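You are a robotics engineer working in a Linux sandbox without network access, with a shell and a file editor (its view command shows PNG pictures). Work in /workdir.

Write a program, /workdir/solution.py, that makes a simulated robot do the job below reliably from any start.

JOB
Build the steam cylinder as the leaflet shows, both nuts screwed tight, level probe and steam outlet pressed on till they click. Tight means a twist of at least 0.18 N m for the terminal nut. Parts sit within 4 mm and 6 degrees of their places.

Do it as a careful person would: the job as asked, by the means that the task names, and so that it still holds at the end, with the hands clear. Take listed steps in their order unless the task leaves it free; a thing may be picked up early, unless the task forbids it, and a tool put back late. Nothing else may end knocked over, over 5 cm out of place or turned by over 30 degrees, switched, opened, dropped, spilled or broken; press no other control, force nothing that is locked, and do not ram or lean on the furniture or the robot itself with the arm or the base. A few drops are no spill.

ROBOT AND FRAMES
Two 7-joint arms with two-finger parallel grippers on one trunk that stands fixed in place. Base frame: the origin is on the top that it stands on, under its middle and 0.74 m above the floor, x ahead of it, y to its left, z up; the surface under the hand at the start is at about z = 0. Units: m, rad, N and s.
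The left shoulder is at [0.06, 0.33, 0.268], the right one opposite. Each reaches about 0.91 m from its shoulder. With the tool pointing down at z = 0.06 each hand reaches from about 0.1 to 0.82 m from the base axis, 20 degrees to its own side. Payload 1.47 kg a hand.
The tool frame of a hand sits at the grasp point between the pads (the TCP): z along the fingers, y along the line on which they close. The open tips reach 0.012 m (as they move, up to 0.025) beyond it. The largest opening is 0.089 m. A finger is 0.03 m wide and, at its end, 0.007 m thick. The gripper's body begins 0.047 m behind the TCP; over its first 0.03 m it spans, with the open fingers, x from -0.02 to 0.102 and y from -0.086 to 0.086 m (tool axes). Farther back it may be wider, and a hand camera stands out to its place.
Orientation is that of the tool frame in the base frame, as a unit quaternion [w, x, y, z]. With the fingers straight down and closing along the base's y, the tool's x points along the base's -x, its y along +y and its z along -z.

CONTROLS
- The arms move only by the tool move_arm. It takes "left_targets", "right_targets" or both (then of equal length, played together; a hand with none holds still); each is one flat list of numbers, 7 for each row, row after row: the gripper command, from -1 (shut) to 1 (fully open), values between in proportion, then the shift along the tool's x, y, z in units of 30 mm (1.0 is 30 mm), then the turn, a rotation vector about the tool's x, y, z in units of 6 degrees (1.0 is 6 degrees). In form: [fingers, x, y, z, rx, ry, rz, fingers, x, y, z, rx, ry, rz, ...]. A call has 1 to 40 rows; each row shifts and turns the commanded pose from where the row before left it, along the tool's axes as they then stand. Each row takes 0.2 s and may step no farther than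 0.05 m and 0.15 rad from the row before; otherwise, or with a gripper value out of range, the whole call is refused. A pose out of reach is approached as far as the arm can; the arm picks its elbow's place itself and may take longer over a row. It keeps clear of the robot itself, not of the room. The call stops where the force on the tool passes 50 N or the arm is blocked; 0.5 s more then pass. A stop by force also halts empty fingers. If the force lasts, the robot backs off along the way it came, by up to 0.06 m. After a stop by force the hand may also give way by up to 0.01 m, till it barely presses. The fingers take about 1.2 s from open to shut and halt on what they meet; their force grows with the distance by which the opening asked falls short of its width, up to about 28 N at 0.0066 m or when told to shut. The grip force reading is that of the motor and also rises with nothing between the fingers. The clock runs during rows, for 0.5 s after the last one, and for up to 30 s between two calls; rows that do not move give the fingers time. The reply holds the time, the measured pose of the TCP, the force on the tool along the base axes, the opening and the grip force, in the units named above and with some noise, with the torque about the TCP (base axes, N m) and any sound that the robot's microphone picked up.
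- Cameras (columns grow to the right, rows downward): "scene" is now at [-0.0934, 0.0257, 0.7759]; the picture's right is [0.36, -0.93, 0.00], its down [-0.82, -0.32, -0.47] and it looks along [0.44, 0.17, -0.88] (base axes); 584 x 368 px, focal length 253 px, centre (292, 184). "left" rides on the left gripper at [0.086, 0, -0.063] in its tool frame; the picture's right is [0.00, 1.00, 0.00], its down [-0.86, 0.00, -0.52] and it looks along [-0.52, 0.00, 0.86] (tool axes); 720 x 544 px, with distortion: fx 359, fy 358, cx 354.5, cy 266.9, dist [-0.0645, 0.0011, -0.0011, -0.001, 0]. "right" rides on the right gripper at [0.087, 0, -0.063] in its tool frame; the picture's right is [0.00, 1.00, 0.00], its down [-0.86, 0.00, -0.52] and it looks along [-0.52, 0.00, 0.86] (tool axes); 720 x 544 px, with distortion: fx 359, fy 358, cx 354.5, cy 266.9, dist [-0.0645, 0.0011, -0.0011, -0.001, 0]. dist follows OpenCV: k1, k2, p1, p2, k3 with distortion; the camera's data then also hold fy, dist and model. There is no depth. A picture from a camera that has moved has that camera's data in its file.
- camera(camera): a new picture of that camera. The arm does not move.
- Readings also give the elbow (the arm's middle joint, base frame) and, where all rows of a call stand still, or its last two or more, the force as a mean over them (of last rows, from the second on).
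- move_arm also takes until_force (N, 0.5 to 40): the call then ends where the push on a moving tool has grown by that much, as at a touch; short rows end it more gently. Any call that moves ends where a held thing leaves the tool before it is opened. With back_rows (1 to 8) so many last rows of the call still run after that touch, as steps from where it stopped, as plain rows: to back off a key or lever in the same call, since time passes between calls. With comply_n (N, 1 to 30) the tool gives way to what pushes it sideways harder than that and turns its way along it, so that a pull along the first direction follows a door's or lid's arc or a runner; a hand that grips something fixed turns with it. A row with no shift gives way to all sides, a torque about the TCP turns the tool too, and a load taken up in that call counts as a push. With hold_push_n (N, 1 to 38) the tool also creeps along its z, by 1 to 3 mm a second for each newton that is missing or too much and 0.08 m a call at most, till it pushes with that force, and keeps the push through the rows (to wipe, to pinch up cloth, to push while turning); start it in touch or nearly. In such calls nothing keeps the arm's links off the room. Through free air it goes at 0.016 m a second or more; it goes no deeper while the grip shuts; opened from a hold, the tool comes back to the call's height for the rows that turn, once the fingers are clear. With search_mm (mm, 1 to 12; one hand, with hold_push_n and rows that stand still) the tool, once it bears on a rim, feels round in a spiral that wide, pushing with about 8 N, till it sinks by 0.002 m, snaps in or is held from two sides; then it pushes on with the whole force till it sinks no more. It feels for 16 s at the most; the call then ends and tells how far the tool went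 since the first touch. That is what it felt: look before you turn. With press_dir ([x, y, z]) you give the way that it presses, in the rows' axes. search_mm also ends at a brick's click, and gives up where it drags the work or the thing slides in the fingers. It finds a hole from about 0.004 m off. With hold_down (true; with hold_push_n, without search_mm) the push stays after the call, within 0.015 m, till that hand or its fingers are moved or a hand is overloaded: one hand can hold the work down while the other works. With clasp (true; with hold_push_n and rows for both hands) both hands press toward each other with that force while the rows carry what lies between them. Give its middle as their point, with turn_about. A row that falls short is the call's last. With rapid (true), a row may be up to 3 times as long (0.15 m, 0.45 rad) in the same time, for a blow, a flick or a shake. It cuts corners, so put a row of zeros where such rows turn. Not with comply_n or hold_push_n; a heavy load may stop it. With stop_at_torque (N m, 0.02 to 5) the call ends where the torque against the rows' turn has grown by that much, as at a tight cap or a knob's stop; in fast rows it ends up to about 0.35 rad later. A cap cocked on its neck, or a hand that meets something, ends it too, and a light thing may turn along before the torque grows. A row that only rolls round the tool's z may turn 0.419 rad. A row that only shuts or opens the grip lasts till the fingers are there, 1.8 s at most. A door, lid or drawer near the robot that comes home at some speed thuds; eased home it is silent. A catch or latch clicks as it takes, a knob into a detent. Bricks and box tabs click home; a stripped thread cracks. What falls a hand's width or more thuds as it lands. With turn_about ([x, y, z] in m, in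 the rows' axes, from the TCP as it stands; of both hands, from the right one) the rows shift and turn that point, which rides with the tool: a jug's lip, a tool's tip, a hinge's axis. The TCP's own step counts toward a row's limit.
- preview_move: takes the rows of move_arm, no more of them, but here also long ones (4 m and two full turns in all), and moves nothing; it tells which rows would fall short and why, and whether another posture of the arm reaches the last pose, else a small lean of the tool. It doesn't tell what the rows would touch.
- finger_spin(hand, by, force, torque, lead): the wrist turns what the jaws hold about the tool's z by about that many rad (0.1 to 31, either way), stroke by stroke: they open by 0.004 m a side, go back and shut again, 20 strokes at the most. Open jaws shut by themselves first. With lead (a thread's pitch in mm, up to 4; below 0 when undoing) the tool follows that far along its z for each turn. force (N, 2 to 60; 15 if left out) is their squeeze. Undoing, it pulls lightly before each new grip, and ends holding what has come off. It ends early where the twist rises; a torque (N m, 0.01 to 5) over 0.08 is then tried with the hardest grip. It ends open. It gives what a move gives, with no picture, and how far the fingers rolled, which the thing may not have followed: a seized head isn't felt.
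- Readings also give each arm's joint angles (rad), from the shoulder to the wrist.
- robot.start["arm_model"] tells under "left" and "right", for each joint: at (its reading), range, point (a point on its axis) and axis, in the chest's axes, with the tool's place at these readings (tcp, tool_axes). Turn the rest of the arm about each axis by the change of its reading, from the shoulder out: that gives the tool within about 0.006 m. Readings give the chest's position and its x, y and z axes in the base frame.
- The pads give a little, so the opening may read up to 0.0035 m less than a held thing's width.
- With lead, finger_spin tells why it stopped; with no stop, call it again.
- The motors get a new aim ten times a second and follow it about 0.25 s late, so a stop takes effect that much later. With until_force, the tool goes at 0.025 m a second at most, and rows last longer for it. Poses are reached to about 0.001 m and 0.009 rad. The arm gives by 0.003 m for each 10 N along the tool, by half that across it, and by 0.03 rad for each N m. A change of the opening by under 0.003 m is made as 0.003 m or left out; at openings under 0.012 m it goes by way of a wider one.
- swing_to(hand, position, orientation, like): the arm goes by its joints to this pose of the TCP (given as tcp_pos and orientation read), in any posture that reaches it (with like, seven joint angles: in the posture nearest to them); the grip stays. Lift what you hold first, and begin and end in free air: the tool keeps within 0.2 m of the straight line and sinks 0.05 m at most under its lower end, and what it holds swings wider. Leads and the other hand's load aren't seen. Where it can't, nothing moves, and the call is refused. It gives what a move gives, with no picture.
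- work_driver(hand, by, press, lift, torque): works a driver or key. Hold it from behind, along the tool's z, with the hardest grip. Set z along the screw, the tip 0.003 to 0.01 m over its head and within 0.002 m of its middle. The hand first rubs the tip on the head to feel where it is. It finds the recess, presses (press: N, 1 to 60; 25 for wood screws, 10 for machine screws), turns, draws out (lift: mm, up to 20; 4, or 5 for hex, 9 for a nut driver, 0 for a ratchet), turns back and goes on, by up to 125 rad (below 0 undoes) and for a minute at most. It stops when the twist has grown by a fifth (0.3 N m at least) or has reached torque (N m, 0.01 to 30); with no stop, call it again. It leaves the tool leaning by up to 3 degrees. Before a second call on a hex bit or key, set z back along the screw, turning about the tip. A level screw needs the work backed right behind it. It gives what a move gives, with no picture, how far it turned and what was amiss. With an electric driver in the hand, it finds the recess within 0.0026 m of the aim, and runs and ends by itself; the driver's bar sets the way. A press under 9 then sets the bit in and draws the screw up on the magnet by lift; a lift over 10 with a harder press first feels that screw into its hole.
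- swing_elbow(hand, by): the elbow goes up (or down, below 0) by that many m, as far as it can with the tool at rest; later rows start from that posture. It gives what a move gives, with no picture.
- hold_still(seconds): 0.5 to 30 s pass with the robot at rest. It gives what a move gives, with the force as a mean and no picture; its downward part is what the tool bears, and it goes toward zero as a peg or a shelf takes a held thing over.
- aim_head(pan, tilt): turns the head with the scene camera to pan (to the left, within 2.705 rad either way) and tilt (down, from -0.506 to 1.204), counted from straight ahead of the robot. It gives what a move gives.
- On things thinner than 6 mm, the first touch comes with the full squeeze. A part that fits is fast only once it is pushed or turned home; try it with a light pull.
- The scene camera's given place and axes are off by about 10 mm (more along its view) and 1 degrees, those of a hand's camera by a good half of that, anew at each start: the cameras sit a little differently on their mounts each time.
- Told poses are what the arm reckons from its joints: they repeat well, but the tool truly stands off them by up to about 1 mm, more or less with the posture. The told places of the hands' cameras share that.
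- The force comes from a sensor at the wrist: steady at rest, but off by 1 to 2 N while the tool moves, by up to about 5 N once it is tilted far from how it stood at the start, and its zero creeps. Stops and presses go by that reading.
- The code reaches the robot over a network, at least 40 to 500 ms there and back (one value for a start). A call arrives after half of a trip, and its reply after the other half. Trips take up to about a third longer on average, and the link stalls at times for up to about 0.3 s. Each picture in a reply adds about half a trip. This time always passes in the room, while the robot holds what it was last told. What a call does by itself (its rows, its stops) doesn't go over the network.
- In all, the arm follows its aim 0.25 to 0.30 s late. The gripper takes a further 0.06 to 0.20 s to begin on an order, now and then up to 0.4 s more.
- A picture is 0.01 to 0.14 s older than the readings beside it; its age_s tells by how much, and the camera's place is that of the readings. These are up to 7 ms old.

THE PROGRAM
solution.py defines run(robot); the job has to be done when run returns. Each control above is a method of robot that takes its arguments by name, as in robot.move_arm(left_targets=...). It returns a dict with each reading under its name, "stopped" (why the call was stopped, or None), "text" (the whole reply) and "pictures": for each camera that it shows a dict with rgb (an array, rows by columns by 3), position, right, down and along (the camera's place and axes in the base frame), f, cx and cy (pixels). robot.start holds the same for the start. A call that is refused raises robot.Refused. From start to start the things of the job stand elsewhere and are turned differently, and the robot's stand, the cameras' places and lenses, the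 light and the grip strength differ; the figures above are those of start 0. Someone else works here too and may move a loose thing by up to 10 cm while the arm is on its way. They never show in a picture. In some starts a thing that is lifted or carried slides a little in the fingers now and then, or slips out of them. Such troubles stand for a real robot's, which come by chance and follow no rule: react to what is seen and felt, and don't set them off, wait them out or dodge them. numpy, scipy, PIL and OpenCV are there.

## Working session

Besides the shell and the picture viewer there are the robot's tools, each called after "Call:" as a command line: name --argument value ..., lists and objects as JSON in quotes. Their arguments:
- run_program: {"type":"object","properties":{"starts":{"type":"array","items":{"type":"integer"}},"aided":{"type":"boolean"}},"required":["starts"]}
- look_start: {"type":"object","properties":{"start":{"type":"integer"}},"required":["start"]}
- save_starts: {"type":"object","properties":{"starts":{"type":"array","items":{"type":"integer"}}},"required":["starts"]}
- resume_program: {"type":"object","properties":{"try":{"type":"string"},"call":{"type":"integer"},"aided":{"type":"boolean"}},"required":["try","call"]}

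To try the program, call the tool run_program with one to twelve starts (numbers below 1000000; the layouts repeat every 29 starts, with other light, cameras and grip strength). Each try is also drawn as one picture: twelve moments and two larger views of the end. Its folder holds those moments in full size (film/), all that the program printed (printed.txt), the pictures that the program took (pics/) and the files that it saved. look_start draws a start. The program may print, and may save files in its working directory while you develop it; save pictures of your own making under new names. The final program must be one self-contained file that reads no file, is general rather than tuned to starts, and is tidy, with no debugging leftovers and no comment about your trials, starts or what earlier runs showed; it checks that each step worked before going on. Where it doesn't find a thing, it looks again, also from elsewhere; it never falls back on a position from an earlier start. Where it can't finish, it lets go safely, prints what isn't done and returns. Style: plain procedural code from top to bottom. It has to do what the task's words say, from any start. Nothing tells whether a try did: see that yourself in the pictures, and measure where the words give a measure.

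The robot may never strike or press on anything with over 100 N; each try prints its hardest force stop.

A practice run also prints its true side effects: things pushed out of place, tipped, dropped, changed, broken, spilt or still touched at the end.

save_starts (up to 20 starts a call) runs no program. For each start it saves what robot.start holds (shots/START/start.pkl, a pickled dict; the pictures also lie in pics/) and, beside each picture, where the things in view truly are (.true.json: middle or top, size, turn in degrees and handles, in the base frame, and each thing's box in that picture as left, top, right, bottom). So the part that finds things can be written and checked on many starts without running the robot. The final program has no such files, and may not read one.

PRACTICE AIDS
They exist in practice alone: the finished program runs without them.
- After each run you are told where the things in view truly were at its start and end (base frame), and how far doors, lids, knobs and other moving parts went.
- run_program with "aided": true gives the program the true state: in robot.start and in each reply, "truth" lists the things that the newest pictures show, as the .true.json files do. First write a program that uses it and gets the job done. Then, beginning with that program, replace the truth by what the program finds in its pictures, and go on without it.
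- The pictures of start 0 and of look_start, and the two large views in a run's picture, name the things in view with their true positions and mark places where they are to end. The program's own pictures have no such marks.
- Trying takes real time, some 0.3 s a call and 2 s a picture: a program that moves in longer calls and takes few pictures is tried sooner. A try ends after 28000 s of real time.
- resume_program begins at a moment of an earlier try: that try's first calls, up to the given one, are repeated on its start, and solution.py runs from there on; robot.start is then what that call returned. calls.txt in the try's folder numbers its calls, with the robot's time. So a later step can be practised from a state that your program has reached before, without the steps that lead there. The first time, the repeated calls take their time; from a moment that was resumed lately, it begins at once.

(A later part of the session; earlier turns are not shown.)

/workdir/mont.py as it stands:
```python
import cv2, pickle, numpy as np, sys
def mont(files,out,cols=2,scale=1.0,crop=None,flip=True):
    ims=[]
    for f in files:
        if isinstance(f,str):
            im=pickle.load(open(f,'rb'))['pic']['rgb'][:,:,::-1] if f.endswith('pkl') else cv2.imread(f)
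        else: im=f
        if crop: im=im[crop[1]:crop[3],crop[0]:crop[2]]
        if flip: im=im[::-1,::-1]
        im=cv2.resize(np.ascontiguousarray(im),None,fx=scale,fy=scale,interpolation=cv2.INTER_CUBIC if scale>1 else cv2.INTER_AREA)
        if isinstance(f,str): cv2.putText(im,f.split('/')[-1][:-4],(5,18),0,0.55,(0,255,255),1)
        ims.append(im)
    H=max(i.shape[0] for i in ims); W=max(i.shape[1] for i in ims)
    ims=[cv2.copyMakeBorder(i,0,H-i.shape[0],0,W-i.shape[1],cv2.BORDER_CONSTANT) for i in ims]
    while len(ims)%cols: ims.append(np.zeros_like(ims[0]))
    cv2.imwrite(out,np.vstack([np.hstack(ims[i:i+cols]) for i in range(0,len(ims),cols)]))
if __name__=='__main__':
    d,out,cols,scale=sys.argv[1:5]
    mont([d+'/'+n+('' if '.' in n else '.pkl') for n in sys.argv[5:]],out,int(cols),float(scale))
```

```bash
cd /workdir && cat src/c_solids.py src/d_kit.py
```

```text
# ---------------------------------------------------------------- solids

def tube(radius, bottom, top, hole=0, x=0, y=0, edges=True):
    """An upright tube, given in mm. Without edges it only hides and blocks."""
    return {"round": True, "edges": edges, "centre": np.array([x, y, (bottom + top) / 2]) / 1000,
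            "size": np.array([radius, radius, (top - bottom) / 2]) / 1000, "hole": hole / 1000}


def box(x0, x1, y0, y1, z0, z1, edges=True):
    """A box, given in mm."""
    low, high = np.array([x0, y0, z0]) / 1000, np.array([x1, y1, z1]) / 1000
    return {"round": False, "edges": edges, "centre": (low + high) / 2, "size": abs(high - low) / 2}


def distance_to(solid, points):
    """Distance of points from a solid; below zero inside it."""
    local = points - solid["centre"]
    if solid["round"]:
        radial = np.hypot(local[:, 0], local[:, 1])
        side = radial - solid["size"][0]
        if solid["hole"]:
            side = np.maximum(side, solid["hole"] - radial)
        beyond = np.c_[side, abs(local[:, 2]) - solid["size"][2]]
    else:
        beyond = abs(local) - solid["size"]
    return np.linalg.norm(np.maximum(beyond, 0), axis=1) + np.minimum(beyond.max(axis=1), 0)


def hidden_by(solid, points, eye):
    """Which of the points the solid hides from the eye."""
    local, ray = points - solid["centre"], eye - points + 1e-9
    size = solid["size"] - 0.00015
    near, far = (-size - local) / ray, (size - local) / ray
    first, last = np.maximum(np.minimum(near, far).max(axis=1), 0), np.minimum(np.maximum(near, far).min(axis=1), 1)
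    if not solid["round"] or not (first < last).any():
        return first < last
    square = (ray[:, :2] ** 2).sum(axis=1)
    middle = -(local[:, :2] * ray[:, :2]).sum(axis=1) / square
    miss = (local[:, :2] ** 2).sum(axis=1) / square - middle ** 2
    outer = np.sqrt(np.maximum(size[0] ** 2 / square - miss, 0))
    inner = np.sqrt(np.maximum((solid["hole"] + 0.00015) ** 2 / square - miss, 0)) * (solid["hole"] > 0)
    first, last = np.maximum(first, middle - outer), np.minimum(last, middle + outer)
    return (first < last) & ((first < middle - inner) | (last > middle + inner))


def edges_of(solid, spacing, eye=None):
    """Points along a solid's edges and their directions, with a tube's outline as seen from eye."""
    size, curves = solid["size"], []

    def line(middle, axis):
        count = int(np.clip(2 * size[axis] / spacing, 1, 60))
        direction = np.tile(np.eye(3)[axis], (count, 1))
        curves.append((middle + direction * size[axis] * ((2 * np.arange(count) + 1) / count - 1)[:, None], direction))

    if solid["round"]:
        for radius in filter(None, (size[0], solid["hole"])):
            angle = np.linspace(0, 2 * np.pi, int(np.clip(6.3 * radius / spacing, 8, 100)), endpoint=False)
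            spoke = np.c_[np.cos(angle), np.sin(angle), 0 * angle]
            along = np.c_[-spoke[:, 1], spoke[:, 0], 0 * angle]
            curves += [(radius * spoke + side * size[2] * UP, along) for side in (-1, 1)]
        if eye is None:
            angles = np.linspace(0, 2 * np.pi, int(np.clip(6.3 * size[0] / spacing, 4, 40)), endpoint=False)
        else:
            towards = eye - solid["centre"]
            spread = np.arccos(min(1, size[0] / max(np.hypot(*towards[:2]), 1e-9)))
            angles = np.radians(heading(towards)) + np.array([-spread, spread] if spread else [])
        for angle in angles:
            line(size[0] * np.array([np.cos(angle), np.sin(angle), 0]), 2)
    else:
        for axis in range(3):
            for signs in ((0, -1, -1), (0, -1, 1), (0, 1, -1), (0, 1, 1)):
                line(size * np.roll(signs, axis), axis)
    points, directions = map(np.vstack, zip(*curves))
    return points + solid["centre"], directions


def finger_reach(opening):
    """How far the fingertips stand beyond the TCP; they move on an arc."""
    return np.sqrt(0.055 ** 2 - (opening / 2 - 0.009) ** 2) - 0.03004


def fingers(opening, closing_to=None):
    """Both fingers in the tool's frame; with closing_to, the room that they sweep."""
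    narrow = opening if closing_to is None else closing_to
    inner, outer, tip = 500 * narrow, 500 * opening, 1000 * finger_reach(narrow)
    solids = []
    for side in (-1, 1):
        solids += [box(-15, 15, side * inner, side * (outer + 7), tip - 10, tip),
                   box(-15, 15, side * inner, side * (outer + 13), tip - 44, tip - 10),
                   box(-15, 15, side * (inner + 2), side * (outer + 26), tip - 56, tip - 44),
                   box(-15, 15, side * (inner + 2), side * (outer + 47), -92, tip - 56)]
    return solids


HAND_BODY = [box(-25, 25, -53, 53, -80, -44), box(-37, 37, -53, 53, -150, -80), box(-54, -30, -16, 16, -120, -78),
             box(66, 104, -16, 16, -98, -53), box(30, 66, -8, 8, -125, -78), tube(54, -178, -150), tube(42, -290, -178)]


# ---------------------------------------------------------------- the kit

BOARD_TOP = 0.012
ELECTRODE_STANDS = ((0.075, -0.162), (0.075, -0.227))

# Solids in mm. The board and the shell count z from the table, each part from its own bottom.
SOLIDS = {
    "board": [box(-170, 170, -420, 420, 0, 12), tube(11, 12, 48, x=-35, y=-290)]
    + [box(33, 117, y - 9.5, y + 9.5, 12, 50) for y in (-162, -227)]
    + [box(-164, -6, y - 5, y + 5, 12, 22) for y in (165, 215)]
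    + [box(-146, -114, y - 4, y + 4, 12, 22) for y in (-30, 30)]
    + [tube(7, 12, 21, x=-35, y=y) for y in (-160, -220)]
    + [box(-80, 80, -80, 80, 12, 20, edges=False)],
    "shell": [tube(80.7, 133, 149, hole=76.1), tube(76.4, 131, 137.4, hole=68), tube(18.9, 24, 43.2, hole=15.7),
              box(-34.5, 34.5, 44.1, 56, 24, 53.5), box(-34.5, 34.5, -56, -44.1, 24, 53.5),
              tube(74, 12, 132, hole=67.5, edges=False), tube(68, 12, 24, edges=False)],
    "strainer": [tube(15.1, 0, 85.5), tube(6.4, 85.5, 107)],
    "electrode": [tube(6.7, 86, 117.2), tube(2.85, 117.2, 160), box(-30, 30, -1, 1, 0, 86)],
    "bar": [box(-13, 13, -63, 63, 0, 10)] + [tube(9.4, 9.9, 10, y=y) for y in (-50, 0, 50)],
    "gasket": [tube(75.5, 0, 4.9, hole=68.8)],
    "lid": [tube(75.6, 0, 5.6), tube(12, 5.6, 24, hole=8.8), tube(8.9, 5.6, 13.7, hole=4.8, x=-48)]
    + [tube(10.8, 5.6, 19.6, hole=3.4, y=y) for y in (-50, 50)],
    "washer": [tube(12, 0, 4.7, hole=3.7)],
    "nut": [tube(12.8, 4, 14, hole=3.05), tube(7, 0, 4, hole=3.05)],
    "probe": [tube(8, 34.5, 55.8), tube(2.4, 0.3, 34.5)],
    "outlet": [tube(16.9, 15, 18.5, hole=8.5), tube(16.7, 0, 15, hole=13.2), tube(11.4, 18.5, 45.8, hole=8.5)],
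}

# Colour against the shell's white, as ranges of log(red / green), log(blue / green) and log(green).
COLOURS = {
    "strainer": ((-2.0, -0.3), (-2.0, -0.15), (-3.0, 0.3)),
    "bar": ((0.38, 0.72), (-2.0, -0.38), (-1.3, 0.1)),
    "gasket": ((0.55, 2.0), (-0.45, 0.1), (-2.2, -0.3)),
    "lid": ((-0.07, 0.07), (-0.07, 0.07), (-0.36, 0.6)),
    "washer": ((-0.1, 0.12), (-0.08, 0.2), (-2.8, -1.05)),
    "nut": ((0.05, 0.42), (-1.5, -0.5), (-2.0, 0.6)),
    "probe": ((0.05, 0.42), (-5.0, -0.75), (-1.6, 0.5)),
    "outlet": ((-0.4, -0.04), (0.06, 0.4), (-3.0, -0.4)),
}

# Inner and outer radius of the patch of colour that a part makes from above.
PATCHES = {"strainer": (0, 0.018), "bar": (0, 0.05), "gasket": (0.066, 0.078), "lid": (0, 0.072),
           "washer": (0, 0.012), "nut": (0, 0.012), "probe": (0, 0.01), "outlet": (0, 0.018)}

# How a part can lie, as tilt and the step in which to try headings; then the tilts it takes across an edge.
RESTS = {
    "strainer": (((0, 360), (90, 6)), ()),
    "bar": (((0, 5),), ()),
    "gasket": (((0, 360),), ()),
    "lid": (((0, 6),), ()),
    "washer": (((0, 360),), ()),
    "nut": (((0, 360), (180, 360), (90, 20)), ((62, 20), (118, 20), (25, 30), (155, 30))),
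    "probe": (((90, 10),), ((77, 10), (103, 10))),
    "outlet": (((101, 12), (0, 360), (180, 360)), ((77, 12), (125, 12))),
}
```

```bash
cd /workdir && cat src/e_vision.py src/f_find.py
```

```text
# ---------------------------------------------------------------- measuring in pictures

MOUNT = {hand: np.eye(4) for hand in HANDS}  # true camera pose in the frame of the told one
WHITE = {}                                   # the shell's colour as each camera sees it


def edge_field(image, blur):
    """For each pixel a complex number: twice the angle of the edge there, and how clear it is."""
    smooth = cv2.GaussianBlur(image, (0, 0), blur)
    across, down = cv2.Sobel(smooth, -1, 1, 0) / 8, cv2.Sobel(smooth, -1, 0, 1) / 8
    xx, yy, xy = (cv2.GaussianBlur(p.sum(axis=2), (0, 0), blur) for p in (across ** 2, down ** 2, across * down))
    floor = (0.035 * smooth.mean(axis=2) + 1.5) ** 2 / blur
    return ((xx - yy + 2j * xy) / (xx + yy + floor)).astype(np.complex64)


def make_view(hand, picture, tool, opening):
    told = shift(*picture["position"])
    told[:3, :3] = Rotation.from_matrix(np.array([picture[k] for k in ("right", "down", "along")]).T).as_matrix()
    image = picture["rgb"].astype(np.float32)
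    return {"hand": hand, "told": told, "tool": tool, "opening": opening, "lens": picture,
            "image": cv2.GaussianBlur(image, (0, 0), 0.7), "sharp": edge_field(image, 0.8), "soft": edge_field(image, 1.6)}


def look(hand):
    picture = call("camera", camera=hand)["pictures"][hand]
    return make_view(hand, picture, tool_pose(hand), reading(hand, "gripper_width"))


def camera_pose(view):
    return view["told"] @ MOUNT[view["hand"]]


def project(view, points):
    """Pixels of points given in the camera's frame."""
    lens = view["lens"]
    k1, k2, p1, p2, k3 = lens["dist"]
    depth = np.maximum(points[..., 2], 1e-3)
    x, y = points[..., 0] / depth, points[..., 1] / depth
    square = np.minimum(x * x + y * y, 3)
    gain = 1 + square * (k1 + square * (k2 + square * k3))
    return np.stack([lens["f"] * (x * gain + 2 * p1 * x * y + p2 * (square + 2 * x * x)) + lens["cx"],
                     lens["fy"] * (y * gain + p1 * (square + 2 * y * y) + 2 * p2 * x * y) + lens["cy"]], axis=-1)


def in_picture(view, pixels):
    rows, columns = view["sharp"].shape
    return (pixels[..., 0] > 3) & (pixels[..., 0] < columns - 4) & (pixels[..., 1] > 3) & (pixels[..., 1] < rows - 4)


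def in_sight(view, points, others):
    """Which base frame points are neither outside the picture nor behind the fingers or the others."""
    camera = camera_pose(view)
    seen = in_picture(view, project(view, apply(inverse(camera), points)))
    for solids, pose in [(fingers(view["opening"] + 0.0005), view["tool"])] + others:
        back = inverse(pose)
        local, eye = apply(back, points[seen]), apply(back, camera[:3, 3])
        seen[seen] = ~np.any([hidden_by(solid, local, eye) for solid in solids], axis=0)
    return seen


def outline(view, solids, pose, others):
    """The body's edge points that the view shows, in the body's frame, and the edges' normals in the picture."""
    camera = camera_pose(view)
    eye = apply(inverse(pose), camera[:3, 3])
    spacing = 4 * np.linalg.norm(eye - solids[0]["centre"]) / view["lens"]["f"]
    points, directions = map(np.vstack, zip(*[edges_of(s, spacing, eye) for s in solids if s["edges"]]))
    seen = in_sight(view, apply(pose, points), [(solids, pose)] + others)
    points, directions = points[seen], directions[seen]
    to_camera = inverse(camera) @ pose
    along = unit(project(view, apply(to_camera, points + 1e-4 * directions)) - project(view, apply(to_camera, points)))
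    return points, np.c_[-along[:, 1], along[:, 0]]


def sample(image, pixels):
    column, row = np.moveaxis(np.rint(pixels).astype(int), -1, 0)
    return image[np.clip(row, 0, image.shape[0] - 1), np.clip(column, 0, image.shape[1] - 1)]


def colours_at(view, points):
    return sample(view["image"], project(view, apply(inverse(camera_pose(view)), points)))


def agreement(view, field, pixels, normals):
    """Per point, from -1 to 1: whether the picture has an edge there that runs the same way."""
    return (sample(view[field], pixels) * (normals[:, 0] - 1j * normals[:, 1]) ** 2).real * in_picture(view, pixels)


def scan(views, solids, pose, span, others, plane=np.eye(3)[:2]):
    """Slides the body in the plane, up to span either way, to where its edges match best. Gives score and pose."""
    nearest = min(np.linalg.norm(camera_pose(view)[:3, 3] - pose[:3, 3]) for view in views)
    steps = np.linspace(-span, span, 2 * int(span / (0.008 * nearest)) + 3)
    offsets = np.stack(np.meshgrid(steps, steps), axis=-1).reshape(-1, 2) @ plane
    total, count = 0, 5
    for view in views:
        points, normals = outline(view, solids, pose, others)
        keep = slice(None, None, 1 + len(points) // 150)
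        back = inverse(camera_pose(view))
        moved = apply(back @ pose, points[keep]) + (offsets @ back[:3, :3].T)[:, None]
        total = total + agreement(view, "soft", project(view, moved), normals[keep]).sum(axis=1)
        count += len(points[keep])
    best = np.argmax(total)
    return total[best] / count, shift(*offsets[best]) @ pose


def nearest_edges(view, pixels, normals, reach):
    """How far along each normal the picture's edge lies, and how much to trust it."""
    steps = np.arange(-reach - 1, reach + 1.01, 0.5)
    places = pixels[:, None] + steps[:, None] * normals[:, None]
    profile = np.stack([map_coordinates(view["image"][..., k], [places[..., 1], places[..., 0]], order=1, mode="nearest")
                        for k in range(3)], axis=-1)
    slope = np.linalg.norm(profile[:, 2:] - profile[:, :-2], axis=2)
    before, at, after, steps = slope[:, :-2], slope[:, 1:-1], slope[:, 2:], steps[2:-2]
    merit = np.sqrt(at) * (at > before) * (at >= after) * np.exp(-(steps / reach) ** 2)
    pick = np.arange(len(pixels)), np.argmax(merit, axis=1)
    bend = np.minimum(before[pick] - 2 * at[pick] + after[pick], -1e-6)
    found = steps[pick[1]] + np.clip(0.25 * (before[pick] - after[pick]) / bend, -0.3, 0.3)
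    clear = agreement(view, "sharp", pixels + found[:, None] * normals, normals)
    return found, np.maximum(clear, 0) * (merit[pick] > 0)


def adjust(views, solids, pose_for, spreads, others, reaches=(5, 3, 2, 2)):
    """Finds the values, each within about its spread of zero, for which the body's edges fit the views.

    pose_for(values, view) is the body's pose in the base frame. Gives the values and a score up to 1.
    """
    spreads = np.array(spreads, float)
    scaled, score = np.zeros(len(spreads)), 0.0

    def pixels_for(scaled, view, points):
        return project(view, apply(inverse(camera_pose(view)) @ pose_for(scaled * spreads, view), points))

    for reach in reaches:
        gaps, trusts, slopes = [], [], []
        for view in views:
            points, normals = outline(view, solids, pose_for(scaled * spreads, view), others)
            pixels = pixels_for(scaled, view, points)
            gap, trust = nearest_edges(view, pixels, normals, reach)
            gaps.append(gap)
            trusts.append(trust)
            slopes.append(np.stack([((pixels_for(scaled + 0.01 * way, view, points) - pixels) * normals).sum(axis=1) / 0.01
                                    for way in np.eye(len(spreads))], axis=1))
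        gaps, trusts, slopes = np.concatenate(gaps), np.concatenate(trusts), np.vstack(slopes)
        step = np.zeros(len(spreads))
        for _ in range(6):
            weights = trusts / (1 + ((gaps - slopes @ step) / (0.3 * reach)) ** 2)
            step = np.linalg.solve((slopes.T * weights) @ slopes + np.eye(len(spreads)), (slopes.T * weights) @ gaps - scaled)
        scaled = scaled + step
        score = (trusts * np.exp(-((gaps - slopes @ step) / 0.9) ** 2)).sum() / (len(gaps) + 5)
    return scaled * spreads, score


def nudge(values):
    """The pose for three shifts and three turns."""
    return shift(*values[:3]) @ turn(values[3:6])


def refine(views, solids, pose, spreads, others, frame=None):
    """Fits a body's pose; spreads are three shifts in mm and three turns in degrees, along the frame's axes."""
    frame = shift(*apply(pose, solids[0]["centre"])) if frame is None else frame
    rest = inverse(frame) @ pose
    spreads = np.r_[np.array(spreads[:3]) / 1000, np.radians(spreads[3:])]
    values, score = adjust(views, solids, lambda values, view: frame @ nudge(values) @ rest, spreads, others)
    return score, frame @ nudge(values) @ rest


def calibrate(hand, views, shell):
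    """Finds how the camera sits on the hand, from views of the shell. Gives score and the shell's pose."""
    solids, rows, places = SOLIDS["shell"], [], []
    for view in views:
        tries = [scan([view], solids, shift(z=z) @ shell, 0.024, []) for z in np.linspace(-0.016, 0.016, 9)]
        places.append(max(tries, key=lambda found: found[0])[1][:3, 3])
        rows.append(np.c_[-camera_pose(view)[:3, :3], np.eye(3)[:, :2]])
    rough = np.linalg.lstsq(np.vstack(rows), np.concatenate(places), rcond=None)[0]
    MOUNT[hand] = MOUNT[hand] @ shift(*rough[:3])
    shell = shift(*(rough[3:] - shell[:2, 3])) @ shell

    def moved(values):
        return shell @ nudge([*values[6:8], 0, 0, 0, values[8]])

    def pose_for(values, view):
        return camera_pose(view) @ inverse(nudge(values)) @ inverse(camera_pose(view)) @ moved(values)

    spreads = [0.004] * 3 + [0.01] * 3 + [0.003, 0.003, 0.03]
    values, score = adjust(views, solids, pose_for, spreads, [], (5, 4, 3, 3, 2, 2))
    MOUNT[hand] = MOUNT[hand] @ nudge(values)
    rim = apply(moved(values), edges_of(tube(78.4, 148.9, 149), 0.01)[0])
    WHITE[hand] = np.median(np.vstack([colours_at(view, rim) for view in views]), axis=0)
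    return score, moved(values)


# ---------------------------------------------------------------- finding the parts

SCENE = {"board": None, "cylinder": None}  # their poses
BUILT = []   # solids of the cylinder as far as it is built
LOOSE = []   # the parts still to be fitted: {"kind", "pose"}


def bodies(without=None):
    """Everything known that can hide or obstruct a part, as solids and pose."""
    return [(BUILT, SCENE["cylinder"]), (SOLIDS["board"], SCENE["board"])] + [
        (SOLIDS[part["kind"]], part["pose"]) for part in LOOSE if part is not without]


def surface(solids, spacing=0.004):
    return np.vstack([edges_of(solid, spacing)[0] for solid in solids])


def middle(kind, pose):
    return apply(pose, SOLIDS[kind][0]["centre"])


def blockers(views, point, reach, without=None):
    """Those solids that lie near enough to the lines of sight to hide something within reach of the point."""
    lines = np.vstack([np.linspace(point, camera_pose(view)[:3, 3], 40) for view in views])
    near = [([solid for solid in solids if distance_to(solid, apply(inverse(pose), lines)).min() < reach + 0.006], pose)
            for solids, pose in bodies(without)]
    return [body for body in near if body[0]]


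def coloured(view, kind, points):
    red, green, blue = np.log((colours_at(view, points) + 1) / WHITE[view["hand"]]).T
    return np.all([(value > low) & (value < high)
                   for value, (low, high) in zip((red - green, blue - green, green), COLOURS[kind])], axis=0)


def colour_share(views, kind, pose, others):
    """How much of the part, if it stood at this pose, would show its colour."""
    if kind not in COLOURS:
        return 1.0
    core = dict(SOLIDS[kind][0])
    core["size"] = np.maximum(core["size"] - 0.003, 0.001)
    if core["round"] and core["hole"]:
        core["hole"] += 0.003
    points = apply(pose, surface([core]))
    hits = np.concatenate([coloured(view, kind, points[in_sight(view, points, others)]) for view in views])
    return hits.sum() / (len(hits) + 1)


def resting(kind, point, level, part_tilt, part_heading):
    """The pose of a part that rests on this level with its middle over the point."""
    pose = about_z(part_heading) @ about_y(part_tilt)
    lowest = apply(pose, surface(SOLIDS[kind], 0.002))[:, 2].min()
    return shift(*(point[:2] - middle(kind, pose)[:2]), level - lowest) @ pose


def levels_near(point):
    """Heights of the surfaces near the point that a part could rest on."""
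    local = apply(inverse(SCENE["board"]), point)
    levels = [solid["centre"][2] + solid["size"][2] for solid in SOLIDS["board"] if solid["edges"]
              and distance_to(solid, np.array([[*local[:2], solid["centre"][2]]]))[0] < 0.03]
    if (abs(local[:2]) > SOLIDS["board"][0]["size"][:2] - 0.02).any():
        levels.append(0.0)
    return sorted(set(np.round(levels, 4)))


def rests_near(kind, point):
    if kind == "electrode":
        stand = shift(*point[:2], BOARD_TOP) @ about_z(heading(SCENE["board"][:3, 0]))
        return [stand @ turn([np.radians(lean), 0, 0]) for lean in np.arange(-2.4, 2.5, 0.8)]
    level_rests, edge_rests = RESTS[kind]
    levels, poses = levels_near(point), []
    for level in levels:
        for part_tilt, step in level_rests + (edge_rests if level < levels[-1] else ()):
            first, axis = resting(kind, point, level, part_tilt, 0), shift(*point[:2])
            poses += [axis @ about_z(angle) @ inverse(axis) @ first for angle in range(0, 180 if kind == "bar" else 360, step)]
    return poses


def best_fit(views, kind, poses, span, spreads, without=None):
    """Tries a part near each of the poses. Gives score and pose of the best fit."""
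    solids = SOLIDS[kind]
    point = middle(kind, poses[0])
    others = blockers(views, point, span + np.linalg.norm(surface(solids) - solids[0]["centre"], axis=1).max(), without)
    rough = sorted((scan(views, solids, pose, span, others) for pose in poses), key=lambda found: -found[0])
    fits = [refine(views, solids, pose, spreads, others) for _, pose in rough[:6]]
    return max(((score * min(1, 0.3 + 1.4 * colour_share(views, kind, pose, others)), pose) for score, pose in fits),
               key=lambda found: found[0])


def identify(views, kind, point, span, without=None):
    """Finds how a part lies near the point. Gives score and pose."""
    views = [view for view in views if in_picture(view, project(view, apply(inverse(camera_pose(view)), point)))]
    if not views:
        return 0.0, None
    views = sorted(views, key=lambda view: np.linalg.norm(camera_pose(view)[:3, 3] - point))[:3]
    spreads = (3, 3, 0.5, 1, 0.3, 1) if kind == "electrode" else (3, 3, 1, 2, 2, 4)
    return best_fit(views, kind, rests_near(kind, point), span, spreads, without)


def patches(views, kind, count):
    """The places on and round the board where the kind's colour is thickest."""
    cell = 0.0025
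    x, y = np.meshgrid(np.arange(-0.3, 0.32, cell), np.arange(-0.445, 0.445, cell))
    points = apply(SCENE["board"], np.c_[x.ravel(), y.ravel(), np.full(x.size, 0.024)])
    for view in views:
        view.setdefault("ground", in_sight(view, points, [(SOLIDS["shell"], SCENE["cylinder"])]))
    votes = sum(coloured(view, kind, points) & view["ground"] for view in views) / (sum(view["ground"] for view in views) + 0.3)
    inner, outer = PATCHES[kind]
    steps = np.arange(-int(1.6 * outer / cell), int(1.6 * outer / cell) + 1) * cell
    radius = np.hypot(steps, steps[:, None])
    inside, around = (radius >= inner) & (radius <= outer), radius > 1.3 * outer
    strength = cv2.filter2D(votes.reshape(x.shape), -1, inside / inside.sum() - 0.7 * around / around.sum()).ravel()
    found = []
    while len(found) < count and strength.max() > 0.06:
        found.append(points[np.argmax(strength)])
        strength[np.linalg.norm(points - found[-1], axis=1) < 2 * outer] = 0
    return found


def find_parts(views, kinds):
    """Lists the wanted parts anew; kinds names each of them once."""
    LOOSE.clear()
    for kind in dict.fromkeys(kinds):
        count = kinds.count(kind)
        if kind == "electrode":
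            places = [apply(SCENE["board"], [*stand, 0.1]) for stand in ELECTRODE_STANDS]
        else:
            places = patches(views, kind, count + 2)
        span = 0.004 if kind == "electrode" else 0.02 if kind in ("strainer", "bar") else 0.012
        fits = sorted((identify(views, kind, place, span) for place in places), key=lambda found: -found[0])
        for score, pose in fits:
            known = [part for part in LOOSE if part["kind"] == kind]
            if score > 0.2 and len(known) < count and all(
                    np.linalg.norm(middle(kind, pose) - middle(kind, part["pose"])) > 0.015 for part in known):
                LOOSE.append({"kind": kind, "pose": pose, "score": score})


def find_shell(views):
    """Searches the whole work area for the shell's rim. Gives score and pose."""
    tiles = [scan(views, SOLIDS["shell"][:2], shift(x, y), 0.04, [])
             for x in np.arange(0.24, 0.53, 0.07) for y in np.arange(-0.2, 0.45, 0.07)]
    return max(tiles, key=lambda found: found[0])


def find_board(views):
    """The board lies under the shell; its edges and fixtures give its exact pose."""
    others = [(SOLIDS["shell"], SCENE["cylinder"])]
    tries = [scan(views, SOLIDS["board"], SCENE["cylinder"] @ about_z(angle), 0.006, others) for angle in np.arange(-4, 4.1, 0.5)]
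    return refine(views, SOLIDS["board"], max(tries, key=lambda found: found[0])[1], (3, 3, 0.01, 0.01, 0.01, 1), others)
```

```bash
cd /workdir; cat devk.py; cat off.py; cat t7.py; cat solution.py
```

```text
# dev helpers on top of the solution's motion layer
import pickle, builtins, time
def log(*a): builtins.print(*a,file=open('log.txt','a'))
def r1(v,k=1000): return np.round(np.array(v)*k,1).tolist()
def say(h,tag):
    r=ROBOT['now']; p=tool_pose(h)
    t=[l for l in r['text'].split('\n') if not l.startswith(('left_','right_','chest','head','time_s','left joints','right joints'))]
    log('%6.1f'%r['time_s'],tag,h[0],'p',r1(p[:3,3]),'e',r1(p[:3,3]-AIM[h][:3,3]),'q',np.round(np.degrees(r[h+'_joint angles'])).astype(int).tolist(),'F',r[h+'_wrist_force'],'w',r[h+'_gripper_width'],' | '.join(t).replace('the force on the tool changed by as much as was asked; the commanded pose now lies on the row\'s line, as far along as the tool got','TOUCH'))
def truth(*names,cam='scene',save=None):
    r=ROBOT['robot'].camera(camera=cam); out=[]
    if save: pickle.dump(dict(pic=r['pictures'][cam],tool=tool_pose(cam) if cam!='scene' else None,w=ROBOT['now'].get(cam+'_gripper_width'),truth=r.get('truth')),open(save+'.pkl','wb'))
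    for t in r['truth']:
        if any(n in t['name'] for n in names): log('    TRUE',t['name'],t['centre'],'yaw',t['yaw'],'tilt',t['tilt'],t['foot_top_z']); out.append(t)
    return out
def resume(robot):
    if 'arm_model' not in robot.start: robot.start['arm_model']=pickle.load(open('/workdir/shots/0/start.pkl','rb'))['arm_model']
    robot.start.update(robot.hold_still(seconds=.5)); connect(robot)
    for h in HANDS:
        if reading(h,'grasp_force')>8: OPENING[h]=0
# offline harness
import pickle,glob,time,sys,os
for f in sorted(glob.glob('/workdir/src/*.py')): exec(compile(open(f).read(),f,'exec'))
np.set_printoptions(suppress=True,precision=2,linewidth=170)
def V(d,n):
    p=pickle.load(open('%s/%s.pkl'%(d,n),'rb')); v=make_view(p.get('hand','right'),p['pic'],p['tool'],p['w']); v['truth']=p['truth']; v['name']=n; return v
def T(d,name): return [t for t in pickle.load(open(d+'/all.pkl','rb')) if name in t['name']]
def mm(p): return (p[:3,3]*1000).round(1)
def overlay(v,bodies,others=[],scale=3,pad=15,crop=True,size=None):
    P=[project(v,apply(inverse(camera_pose(v))@pose,outline(v,s,pose,others)[0])) for s,pose in bodies]; P=np.vstack(P)
    im=v['lens']['rgb'][:,:,::-1]; x0=y0=0
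    if crop and len(P):
        x0,y0=np.maximum(P.min(0)-pad,0).astype(int); x1,y1=(P.max(0)+pad).astype(int); im=im[y0:y1,x0:x1]
    if size: scale=size/max(im.shape[:2])
    im=cv2.resize(im,None,fx=scale,fy=scale,interpolation=cv2.INTER_CUBIC)
    im=(255*(im/255.)**.75).astype(np.uint8)
    for u in P-[x0,y0]: cv2.circle(im,tuple(int(round(((k+.5)*scale-.5)*16)) for k in u),16,(255,0,255),-1,cv2.LINE_AA,4)
    return im
from mont import mont
DS=sorted(glob.glob('/workdir/runs/017_*'))
def fitdims(build,par,free,data,reaches=(3,2,2),sig=1.5):
    """data: list of [views,pose,spreads,others,(mount)]; per-item pose is refitted together with the dimensions"""
    par=dict(par); par0=dict(par)
    def pts(p,sp,eye):
        out=[edges_of(s,sp,eye) for s in build(p) if s['edges']]; return np.vstack([o[0] for o in out]),np.vstack([o[1] for o in out])
    for reach in reaches:
        A=np.eye(len(free))/sig**2*4; b=np.array([(par0[k]-par[k]) for k in free])/sig**2*4; scs=[]
        for it in data:
            views,pose,spreads,others,mount=it; MOUNT.update(mount); solids=build(par)
            sc,pose=refine(views,solids,pose,spreads,others); it[1]=pose; scs.append(sc)
            sp6=np.r_[np.array(spreads[:3])/1000,np.radians(spreads[3:])]; fr=shift(*apply(pose,solids[0]['centre']))
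            J=[];g=[];w=[]
            for v in views:
                cam=camera_pose(v); eye=apply(inverse(pose),cam[:3,3]); sp=4*np.linalg.norm(eye-solids[0]['centre'])/359
                P,D=pts(par,sp,eye); ok=in_sight(v,apply(pose,P),[(solids,pose)]+others); tc=inverse(cam)@pose
                u=project(v,apply(tc,P)); al=unit(project(v,apply(tc,P+1e-4*D))-u); n=np.c_[-al[:,1],al[:,0]]
                cols=[]
                for k in free:
                    for e in (1e-4,-1e-4):
                        Q=pts({**par,k:par[k]+e},sp,eye)[0]
                        if Q.shape==P.shape: break
                    cols.append(((project(v,apply(tc,Q))-u)*n).sum(1)/e)
                for way in np.eye(6): cols.append(((project(v,apply(inverse(cam)@fr@nudge(.01*way*sp6)@inverse(fr)@pose,P))-u)*n).sum(1)/.01)
                gap,tr=nearest_edges(v,u[ok],n[ok],reach); J.append(np.array(cols).T[ok]); g.append(gap); w.append(tr/(1+(gap/(.5*reach))**2))
            J=np.vstack(J);g=np.concatenate(g);w=np.concatenate(w); H=(J.T*w)@J; r=(J.T*w)@g; k=len(free)
            Hi=np.linalg.inv(H[k:,k:]+np.eye(6)); A+=H[:k,:k]-H[:k,k:]@Hi@H[k:,:k]; b+=r[:k]-H[:k,k:]@Hi@r[k:]
        d=np.linalg.solve(A,b)
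        for k,x in zip(free,d): par[k]+=x
    print('score %.2f'%np.mean(scs),{k:(round(float(par[k]),2),round(float(s),2)) for k,s in zip(free,np.sqrt(np.diag(np.linalg.inv(A))))})
    return par
def CAL(d): 
    c=pickle.load(open('cal.pkl','rb')); return {h:c[d,h] for h in HANDS}
HH={'strainer':108,'electrode':160,'bar':10,'gasket':5,'lid':24,'washer':5,'nut':14,'probe':56,'outlet':46}
def compare(kind,pose,truth):
    c=apply(pose,[0,0,HH[kind]/2000]); ts=[t for t in truth if kind in t['name']]
    if not ts: return '%s: no truth'%kind,0
    t=min(ts,key=lambda t:np.linalg.norm(c-t['centre'])); e=(c-t['centre'])*1000
    if t['tilt']>20 and t['tilt']<160: dy=wrapped(heading(pose[:3,2])-t['yaw']-90,180)
    elif kind in('lid','bar','electrode'): dy=wrapped(heading(pose[:3,0])-t['yaw']-90,360 if kind=='lid' else 180)
    else: dy=0
    bad=np.linalg.norm(e)>2.5 or abs(tilt(pose)-t['tilt'])>5 or abs(dy)>4
    return '%s e%s tilt %.0f/%d dyaw %.1f'%(kind,e.round(1).tolist(),tilt(pose),t['tilt'],dy),bad
ALLK=['lid','gasket','bar','strainer','electrode','electrode','outlet','probe','washer','washer','nut','nut']
exec(open('off.py').read())
ST={}
for d in DS:
    t0=time.time(); sv=[V(d,'sv%d'%i) for i in range(4)]
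    for h in HANDS: MOUNT[h]=np.eye(4)
    s0,shell=find_shell(sv[:2]); tr=T(d,''); sh=np.array(T(d,'shell')[0]['centre']); t1=time.time()
    e0=mm(shell)[:2]-sh[:2]*1000
    for h,k in (('left','L'),('right','R')): sc,shell=calibrate(h,[V(d,'cal%s%d'%(k,i)) for i in range(4)],shell)
    SCENE['cylinder']=shell; BUILT[:]=SOLIDS['shell']; sb,SCENE['board']=find_board(sv); t2=time.time()
    find_parts(sv,ALLK)
    print(d[-2:],'shell %.2f'%s0,e0,'cal %.2f'%sc,'board %.2f'%sb,mm(SCENE['board'])[:2]-sh[:2]*1000,'%.2f'%heading(SCENE['board'][:3,0]),'n',len(LOOSE),'t %.1f %.1f %.1f'%(t1-t0,t2-t1,time.time()-t2),' '.join('%s%.2f'%(p['kind'][0],p['score']) for p in LOOSE))
    for p in LOOSE:
        s,bad=compare(p['kind'],p['pose'],tr)
        if bad: print('     ',s)
    ST[d]=(dict(MOUNT),dict(WHITE),dict(SCENE),list(LOOSE))
pickle.dump(ST,open('st.pkl','wb'))
for f in ('src/a_head.py','src/b_motion.py','devk.py'): exec(open('/workdir/'+f).read())
def go(h,p,yaw,lean=0,tag='swing'):
    ok=swing(h,hand_pose(p,yaw,lean))
    if not ok: log('refused',h,r1(p),yaw,lean,posture(h,hand_pose(p,yaw,lean)) is not None)
    return ok
def shot(h,name):
    r=ROBOT['robot'].camera(camera=h)
    pickle.dump(dict(pic=r['pictures'][h],hand=h,tool=tool_pose(h),other=tool_pose('left'),ow=reading('left','gripper_width'),q=reading('left','joint angles'),w=reading(h,'gripper_width'),truth=r.get('truth')),open(name+'.pkl','wb'))
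def pv(h,g):
    t=robot_.preview_move(**{h+'_targets':rows_between(h,AIM[h],g,.04)})['text']
    return 'ok' if 'every row is in reach' in t else t[:230].replace('\n',' ')
def run(robot):
    global robot_; robot_=robot
    connect(robot); L,R=HANDS
    go(L,[.36,.26,.30],180); go(R,[.36,-.04,.39],90,55)
    for w in (.089,.03):
        jaws(L,w)
        for yaw in (180,90): go(L,[.36,.26,.30],yaw); shot(R,'g%d_%d'%(yaw,w*1000))
    go(L,[.3,.55,.33],180)
    for p in ([.177,-.273,.04],[.217,-.294,.04],[.254,-.308,.04],[.118,-.053,.04],[.132,-.134,.04],[.157,.004,.04]):
        for yaw,lean in ((0,0),(90,0),(180,0),(-90,0),(0,-20),(0,-35),(90,-20),(90,-35),(180,20),(60,-30)):
            g=hand_pose(p,yaw,lean)
            if posture(R,g) is None or posture(R,shift(z=.13)@g) is None: continue
            if not swing(R,shift(z=.25)@g): log(p,yaw,lean,'hover refused',posture(R,shift(z=.25)@g) is not None); continue
            log(p,yaw,lean,np.degrees(posture(R,g)).round().astype(int).tolist(),pv(R,g))
    for park in ([.3,-.52,.33],[.1,-.7,.33]):
      go(R,park,180); log('left, right parked',park)
      for p in ([.177,-.273,.04],[.217,-.294,.04],[.254,-.308,.04]):
        for yaw,lean in ((0,0),(180,0),(-90,0),(-90,20),(90,-20),(0,-20)):
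            g=hand_pose(p,yaw,lean)
            if posture(L,g) is None: continue
            if not swing(L,shift(z=.2)@g): log(p,yaw,lean,'hover refused',posture(L,shift(z=.2)@g) is not None); continue
            log(p,yaw,lean,pv(L,g))
      go(L,[.3,.55,.33],180)
```

```bash
cd /workdir && python3 tab.py; ls runs | tail -20; ls start0 start0/pics; ls shots | head -50
```

```text
 0 sh 0.355 0.180| S( 102 -338 z 66 y 125 t  0) N(-158  -99 z 19 y-178 t  0) N( -77 -208 z 19 y-131 t  0) P(-158 -262 z 20 y  41 t 90) O(-146 -323 z 27 y 124 t101) L( 287  205 z133 y -90 t  0)
 1 sh 0.355 0.130| S( 104 -118 z 66 y   2 t  0) N( -69 -338 z 19 y -99 t  0) N(-181  -32 z 13 y  75 t 90) P( -64 -394 z 20 y  64 t 90) O(-160 -260 z 27 y-143 t101) L( 282  215 z133 y -90 t  0)
 2 sh 0.355 0.180| S(  42 -303 z 66 y -64 t  0) N(-138 -359 z 19 y-109 t  0) N(-168 -105 z 19 y-145 t  0) P(-154 -242 z 20 y -38 t 90) O(-131 -194 z 27 y -84 t101) L( 287  203 z133 y -89 t  0)
 3 sh 0.355 0.180| S( 115 -267 z 66 y  16 t  0) N( -82 -130 z 19 y  -9 t  0) N(-128 -347 z 19 y -71 t  0) P(-184 -306 z  8 y-161 t 90) O(-149 -108 z 27 y-106 t101)
 4 sh 0.355 0.230| S( 145 -252 z 66 y-155 t  0) N(-143 -122 z 19 y-131 t  0) N(-198 -226 z  7 y -44 t180) P( -60 -327 z 20 y  86 t 90) O(-157 -287 z 27 y  62 t101) L( 289  173 z133 y -89 t  0)
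 5 sh 0.355 0.130| S(   7 -398 z 66 y  14 t  0) N(-111 -103 z 19 y  41 t  0) N(-145 -202 z 19 y -89 t  0) P( -45 -359 z 20 y -35 t 90) O(-176 -271 z 22 y  63 t 76)
 6 sh 0.355 0.180| S( 142 -236 z 66 y   8 t  0) N( -15 -350 z 19 y 167 t  0) N( -95 -297 z 19 y 177 t  0) P(-139 -348 z 20 y  -8 t 90) O( -82 -380 z 27 y 177 t101) L( 283  202 z133 y -90 t  0)
 7 sh 0.355 0.180| S( 226 -105 z 15 y -89 t 90) N(-133 -341 z 19 y -97 t  0) N( -72 -353 z 19 y-112 t  0) P( -18 -258 z 20 y -61 t 90) O(-130 -163 z 27 y -81 t101) L( 286  187 z133 y -91 t  0)
 8 sh 0.355 0.180| S(  41 -314 z 66 y 178 t  0) N(-155 -253 z 19 y  36 t  0) N( -41 -337 z 19 y  34 t  0) P( -67 -176 z 20 y   0 t 90) O(-166 -137 z 26 y -39 t106) L( 288  260 z133 y -91 t  0)
 9 sh 0.355 0.180| S(  76 -377 z 66 y-156 t  0) N(-134 -294 z 19 y  11 t  0) N( -97 -242 z 19 y 165 t  0) P(-138 -337 z 20 y  55 t 90) O( -27 -263 z 27 y-103 t101)
10 sh 0.355 0.080| S( 144  -97 z 66 y-151 t  0) N( -76 -315 z 19 y-163 t  0) N( -48 -117 z 19 y -61 t  0) P(-138 -374 z 20 y  -2 t 90) O(-223 -214 z 15 y-177 t101) L( 284  223 z133 y -89 t  0)
11 sh 0.355 0.080| S( 165 -230 z 66 y-167 t  0) N(-178 -353 z 12 y -62 t 61) N(-148 -143 z 19 y-117 t  0) P(-101 -388 z 20 y  15 t 90) O(-110 -327 z 27 y 143 t101) L( 282  215 z133 y -90 t  0)
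12 sh 0.355 0.180| S( 155 -114 z 66 y  45 t  0) N( -81 -383 z 19 y 162 t  0) N(-205 -341 z  7 y -91 t180) P( -54 -255 z 20 y   1 t 90) O(-109 -237 z 27 y  89 t101) L( 282  215 z133 y -90 t  0)
13 sh 0.355 0.180| S( 126 -277 z 66 y 166 t  0) N( -87 -144 z 19 y-143 t  0) N(-148 -265 z 19 y   0 t  0) P(-146 -325 z 20 y -57 t 90) O(-142 -212 z 27 y  62 t101) L( 284  231 z133 y -90 t  0)
14 sh 0.355 0.080| S( 132 -360 z 66 y 124 t  0) N( -73 -301 z 19 y -61 t  0) N(-133 -102 z 19 y 135 t  0) P(-147 -179 z 20 y -95 t 90) O( -58 -370 z 27 y-114 t101)
15 sh 0.355 0.130| S(  -8 -361 z 66 y 146 t  0) N( -78 -198 z 19 y -54 t  0) N(-147  -92 z 19 y-113 t  0) P(-135 -197 z 20 y  47 t 90) O(-176 -287 z 22 y-105 t127)
16 sh 0.355 0.130| S( 110 -337 z 66 y 148 t  0) N( -62 -111 z 19 y-169 t  0) N( -59 -352 z 19 y 105 t  0) P(-174 -215 z 14 y-125 t104) O(-237 -183 z 15 y  81 t101)
17 sh 0.355 0.080| S( 156 -161 z 66 y 153 t  0) N( -59 -114 z 19 y  35 t  0) N(-130 -101 z 19 y-122 t  0) P(-185 -305 z  8 y 179 t 90) O(-130 -230 z 27 y 117 t101) L( 282  215 z133 y -90 t  0)
18 sh 0.355 0.180| S( 117 -116 z 66 y  62 t  0) N( -17 -118 z 19 y  57 t  0) N( -24 -393 z 19 y -43 t  0) P(-167 -261 z 20 y  81 t 90) O( -85 -252 z 27 y -80 t101)
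19 sh 0.355 0.180| S(  88 -362 z 66 y  93 t  0) N(-115 -143 z 19 y -47 t  0) N(-178   56 z 12 y -41 t 60) P( -43 -259 z 20 y  58 t 90) O( -57 -398 z 27 y -40 t101) L( 288  254 z133 y -89 t  0)
    ['red lead']
20 sh 0.355 0.230| S( 156 -338 z 66 y-161 t  0) N( -30 -113 z 19 y 176 t  0) N(-153 -183 z 19 y -13 t  0) P( -50 -389 z 20 y-166 t 90) O(-141 -262 z 27 y  95 t101) L( 282  215 z133 y -90 t  0)
    ['red lead']
21 sh 0.355 0.180| S( 124  -26 z 66 y -97 t  0) N( -80 -222 z 19 y-126 t  0) N( -37 -343 z 19 y  -4 t  0) P(-148 -349 z 20 y  -7 t 90) O(-116 -304 z 27 y-176 t101)
22 sh 0.355 0.180| S( 112 -279 z 66 y -52 t  0) N(-132 -185 z 19 y-161 t  0) N( -61 -367 z 19 y-113 t  0) P(-169  -42 z 20 y  39 t 90) O(-157 -252 z 27 y 116 t101) L( 282  215 z133 y -90 t  0)
23 sh 0.355 0.180| S( 116  -45 z 66 y -47 t  0) N(-154 -317 z 19 y-165 t  0) N( -80 -265 z 19 y  93 t  0) P( -71 -212 z 20 y 110 t 90) O(-155 -232 z 27 y  34 t101)
24 sh 0.355 0.180| S( 124 -352 z 66 y  28 t  0) N(-131 -328 z 19 y-169 t  0) N(-126 -239 z 19 y-166 t  0) P( -79 -277 z 20 y -43 t 90) O( -93 -396 z 27 y -61 t101) L( 284  223 z133 y -91 t  0)
25 sh 0.355 0.180| S( 118 -273 z 66 y -70 t  0) N(-179 -295 z 13 y  94 t 69) N(-106 -270 z 19 y -73 t  0) P(-144 -212 z 20 y   0 t 90) O( -95 -129 z 27 y-124 t101)
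    DIFF [(0.075, -0.162, 0.092, -90.0, 1), (0.075, -0.227, 0.092, -90.0, 1), (-0.13, 0.0, 0.027, -90.0, 0), (-0.085, 0.19, 0.025, -90.0, 0), (0.094, 0.212, 0.024, -179.0, 0), (-0.035, -0.16, 0.024, -90.0, 0), (-0.035, -0.22, 0.024, -90.0, 0)]
26 sh 0.355 0.180| S(  66 -275 z 66 y  83 t  0) N(-164 -238 z 19 y 138 t  0) N( -45 -346 z 19 y  54 t  0) P(-141 -116 z 20 y  35 t 90) O( -95 -217 z 27 y -73 t101) L( 282  215 z133 y -90 t  0)
    DIFF [(0.075, -0.162, 0.092, -90.0, 1), (0.075, -0.227, 0.092, -90.0, 1), (-0.13, 0.0, 0.027, -90.0, 0), (-0.085, 0.19, 0.025, -90.0, 0), (0.092, 0.174, 0.024, -87.0, 0), (-0.035, -0.16, 0.024, -90.0, 0), (-0.035, -0.22, 0.024, -90.0, 0)]
27 sh 0.355 0.180| S( 155 -122 z 66 y 158 t  0) N(-128 -262 z 19 y -60 t  0) N( -16 -356 z 19 y -55 t  0) P(-192 -313 z  8 y 173 t 90) O(-229 -129 z 15 y -13 t101) L( 282  215 z133 y -90 t  0)
28 sh 0.355 0.180| S( 140 -284 z 66 y  37 t  0) N( -99 -196 z 19 y  21 t  0) N(-179 -330 z 13 y  89 t 90) P( -94 -304 z 20 y  26 t 90) O( -81 -386 z 27 y   4 t101) L( 290  268 z133 y -91 t  0)
006_start4
007_start0
008_start0
009_start0
010_start0
011_start0
012_start0
013_start0
014_start0
015_start0
016_start0
017_start30
017_start33
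017_start36
017_start39
017_start40
017_start44
017_start45
017_start54
018_start40
start0:
pics

start0/pics:
000_left.json
000_left.png
000_right.json
000_right.png
000_scene.json
000_scene.png
0
1
10
11
12
13
14
15
16
17
18
19
2
20
21
22
23
24
25
26
27
28
3
4
5
6
7
8
9
```

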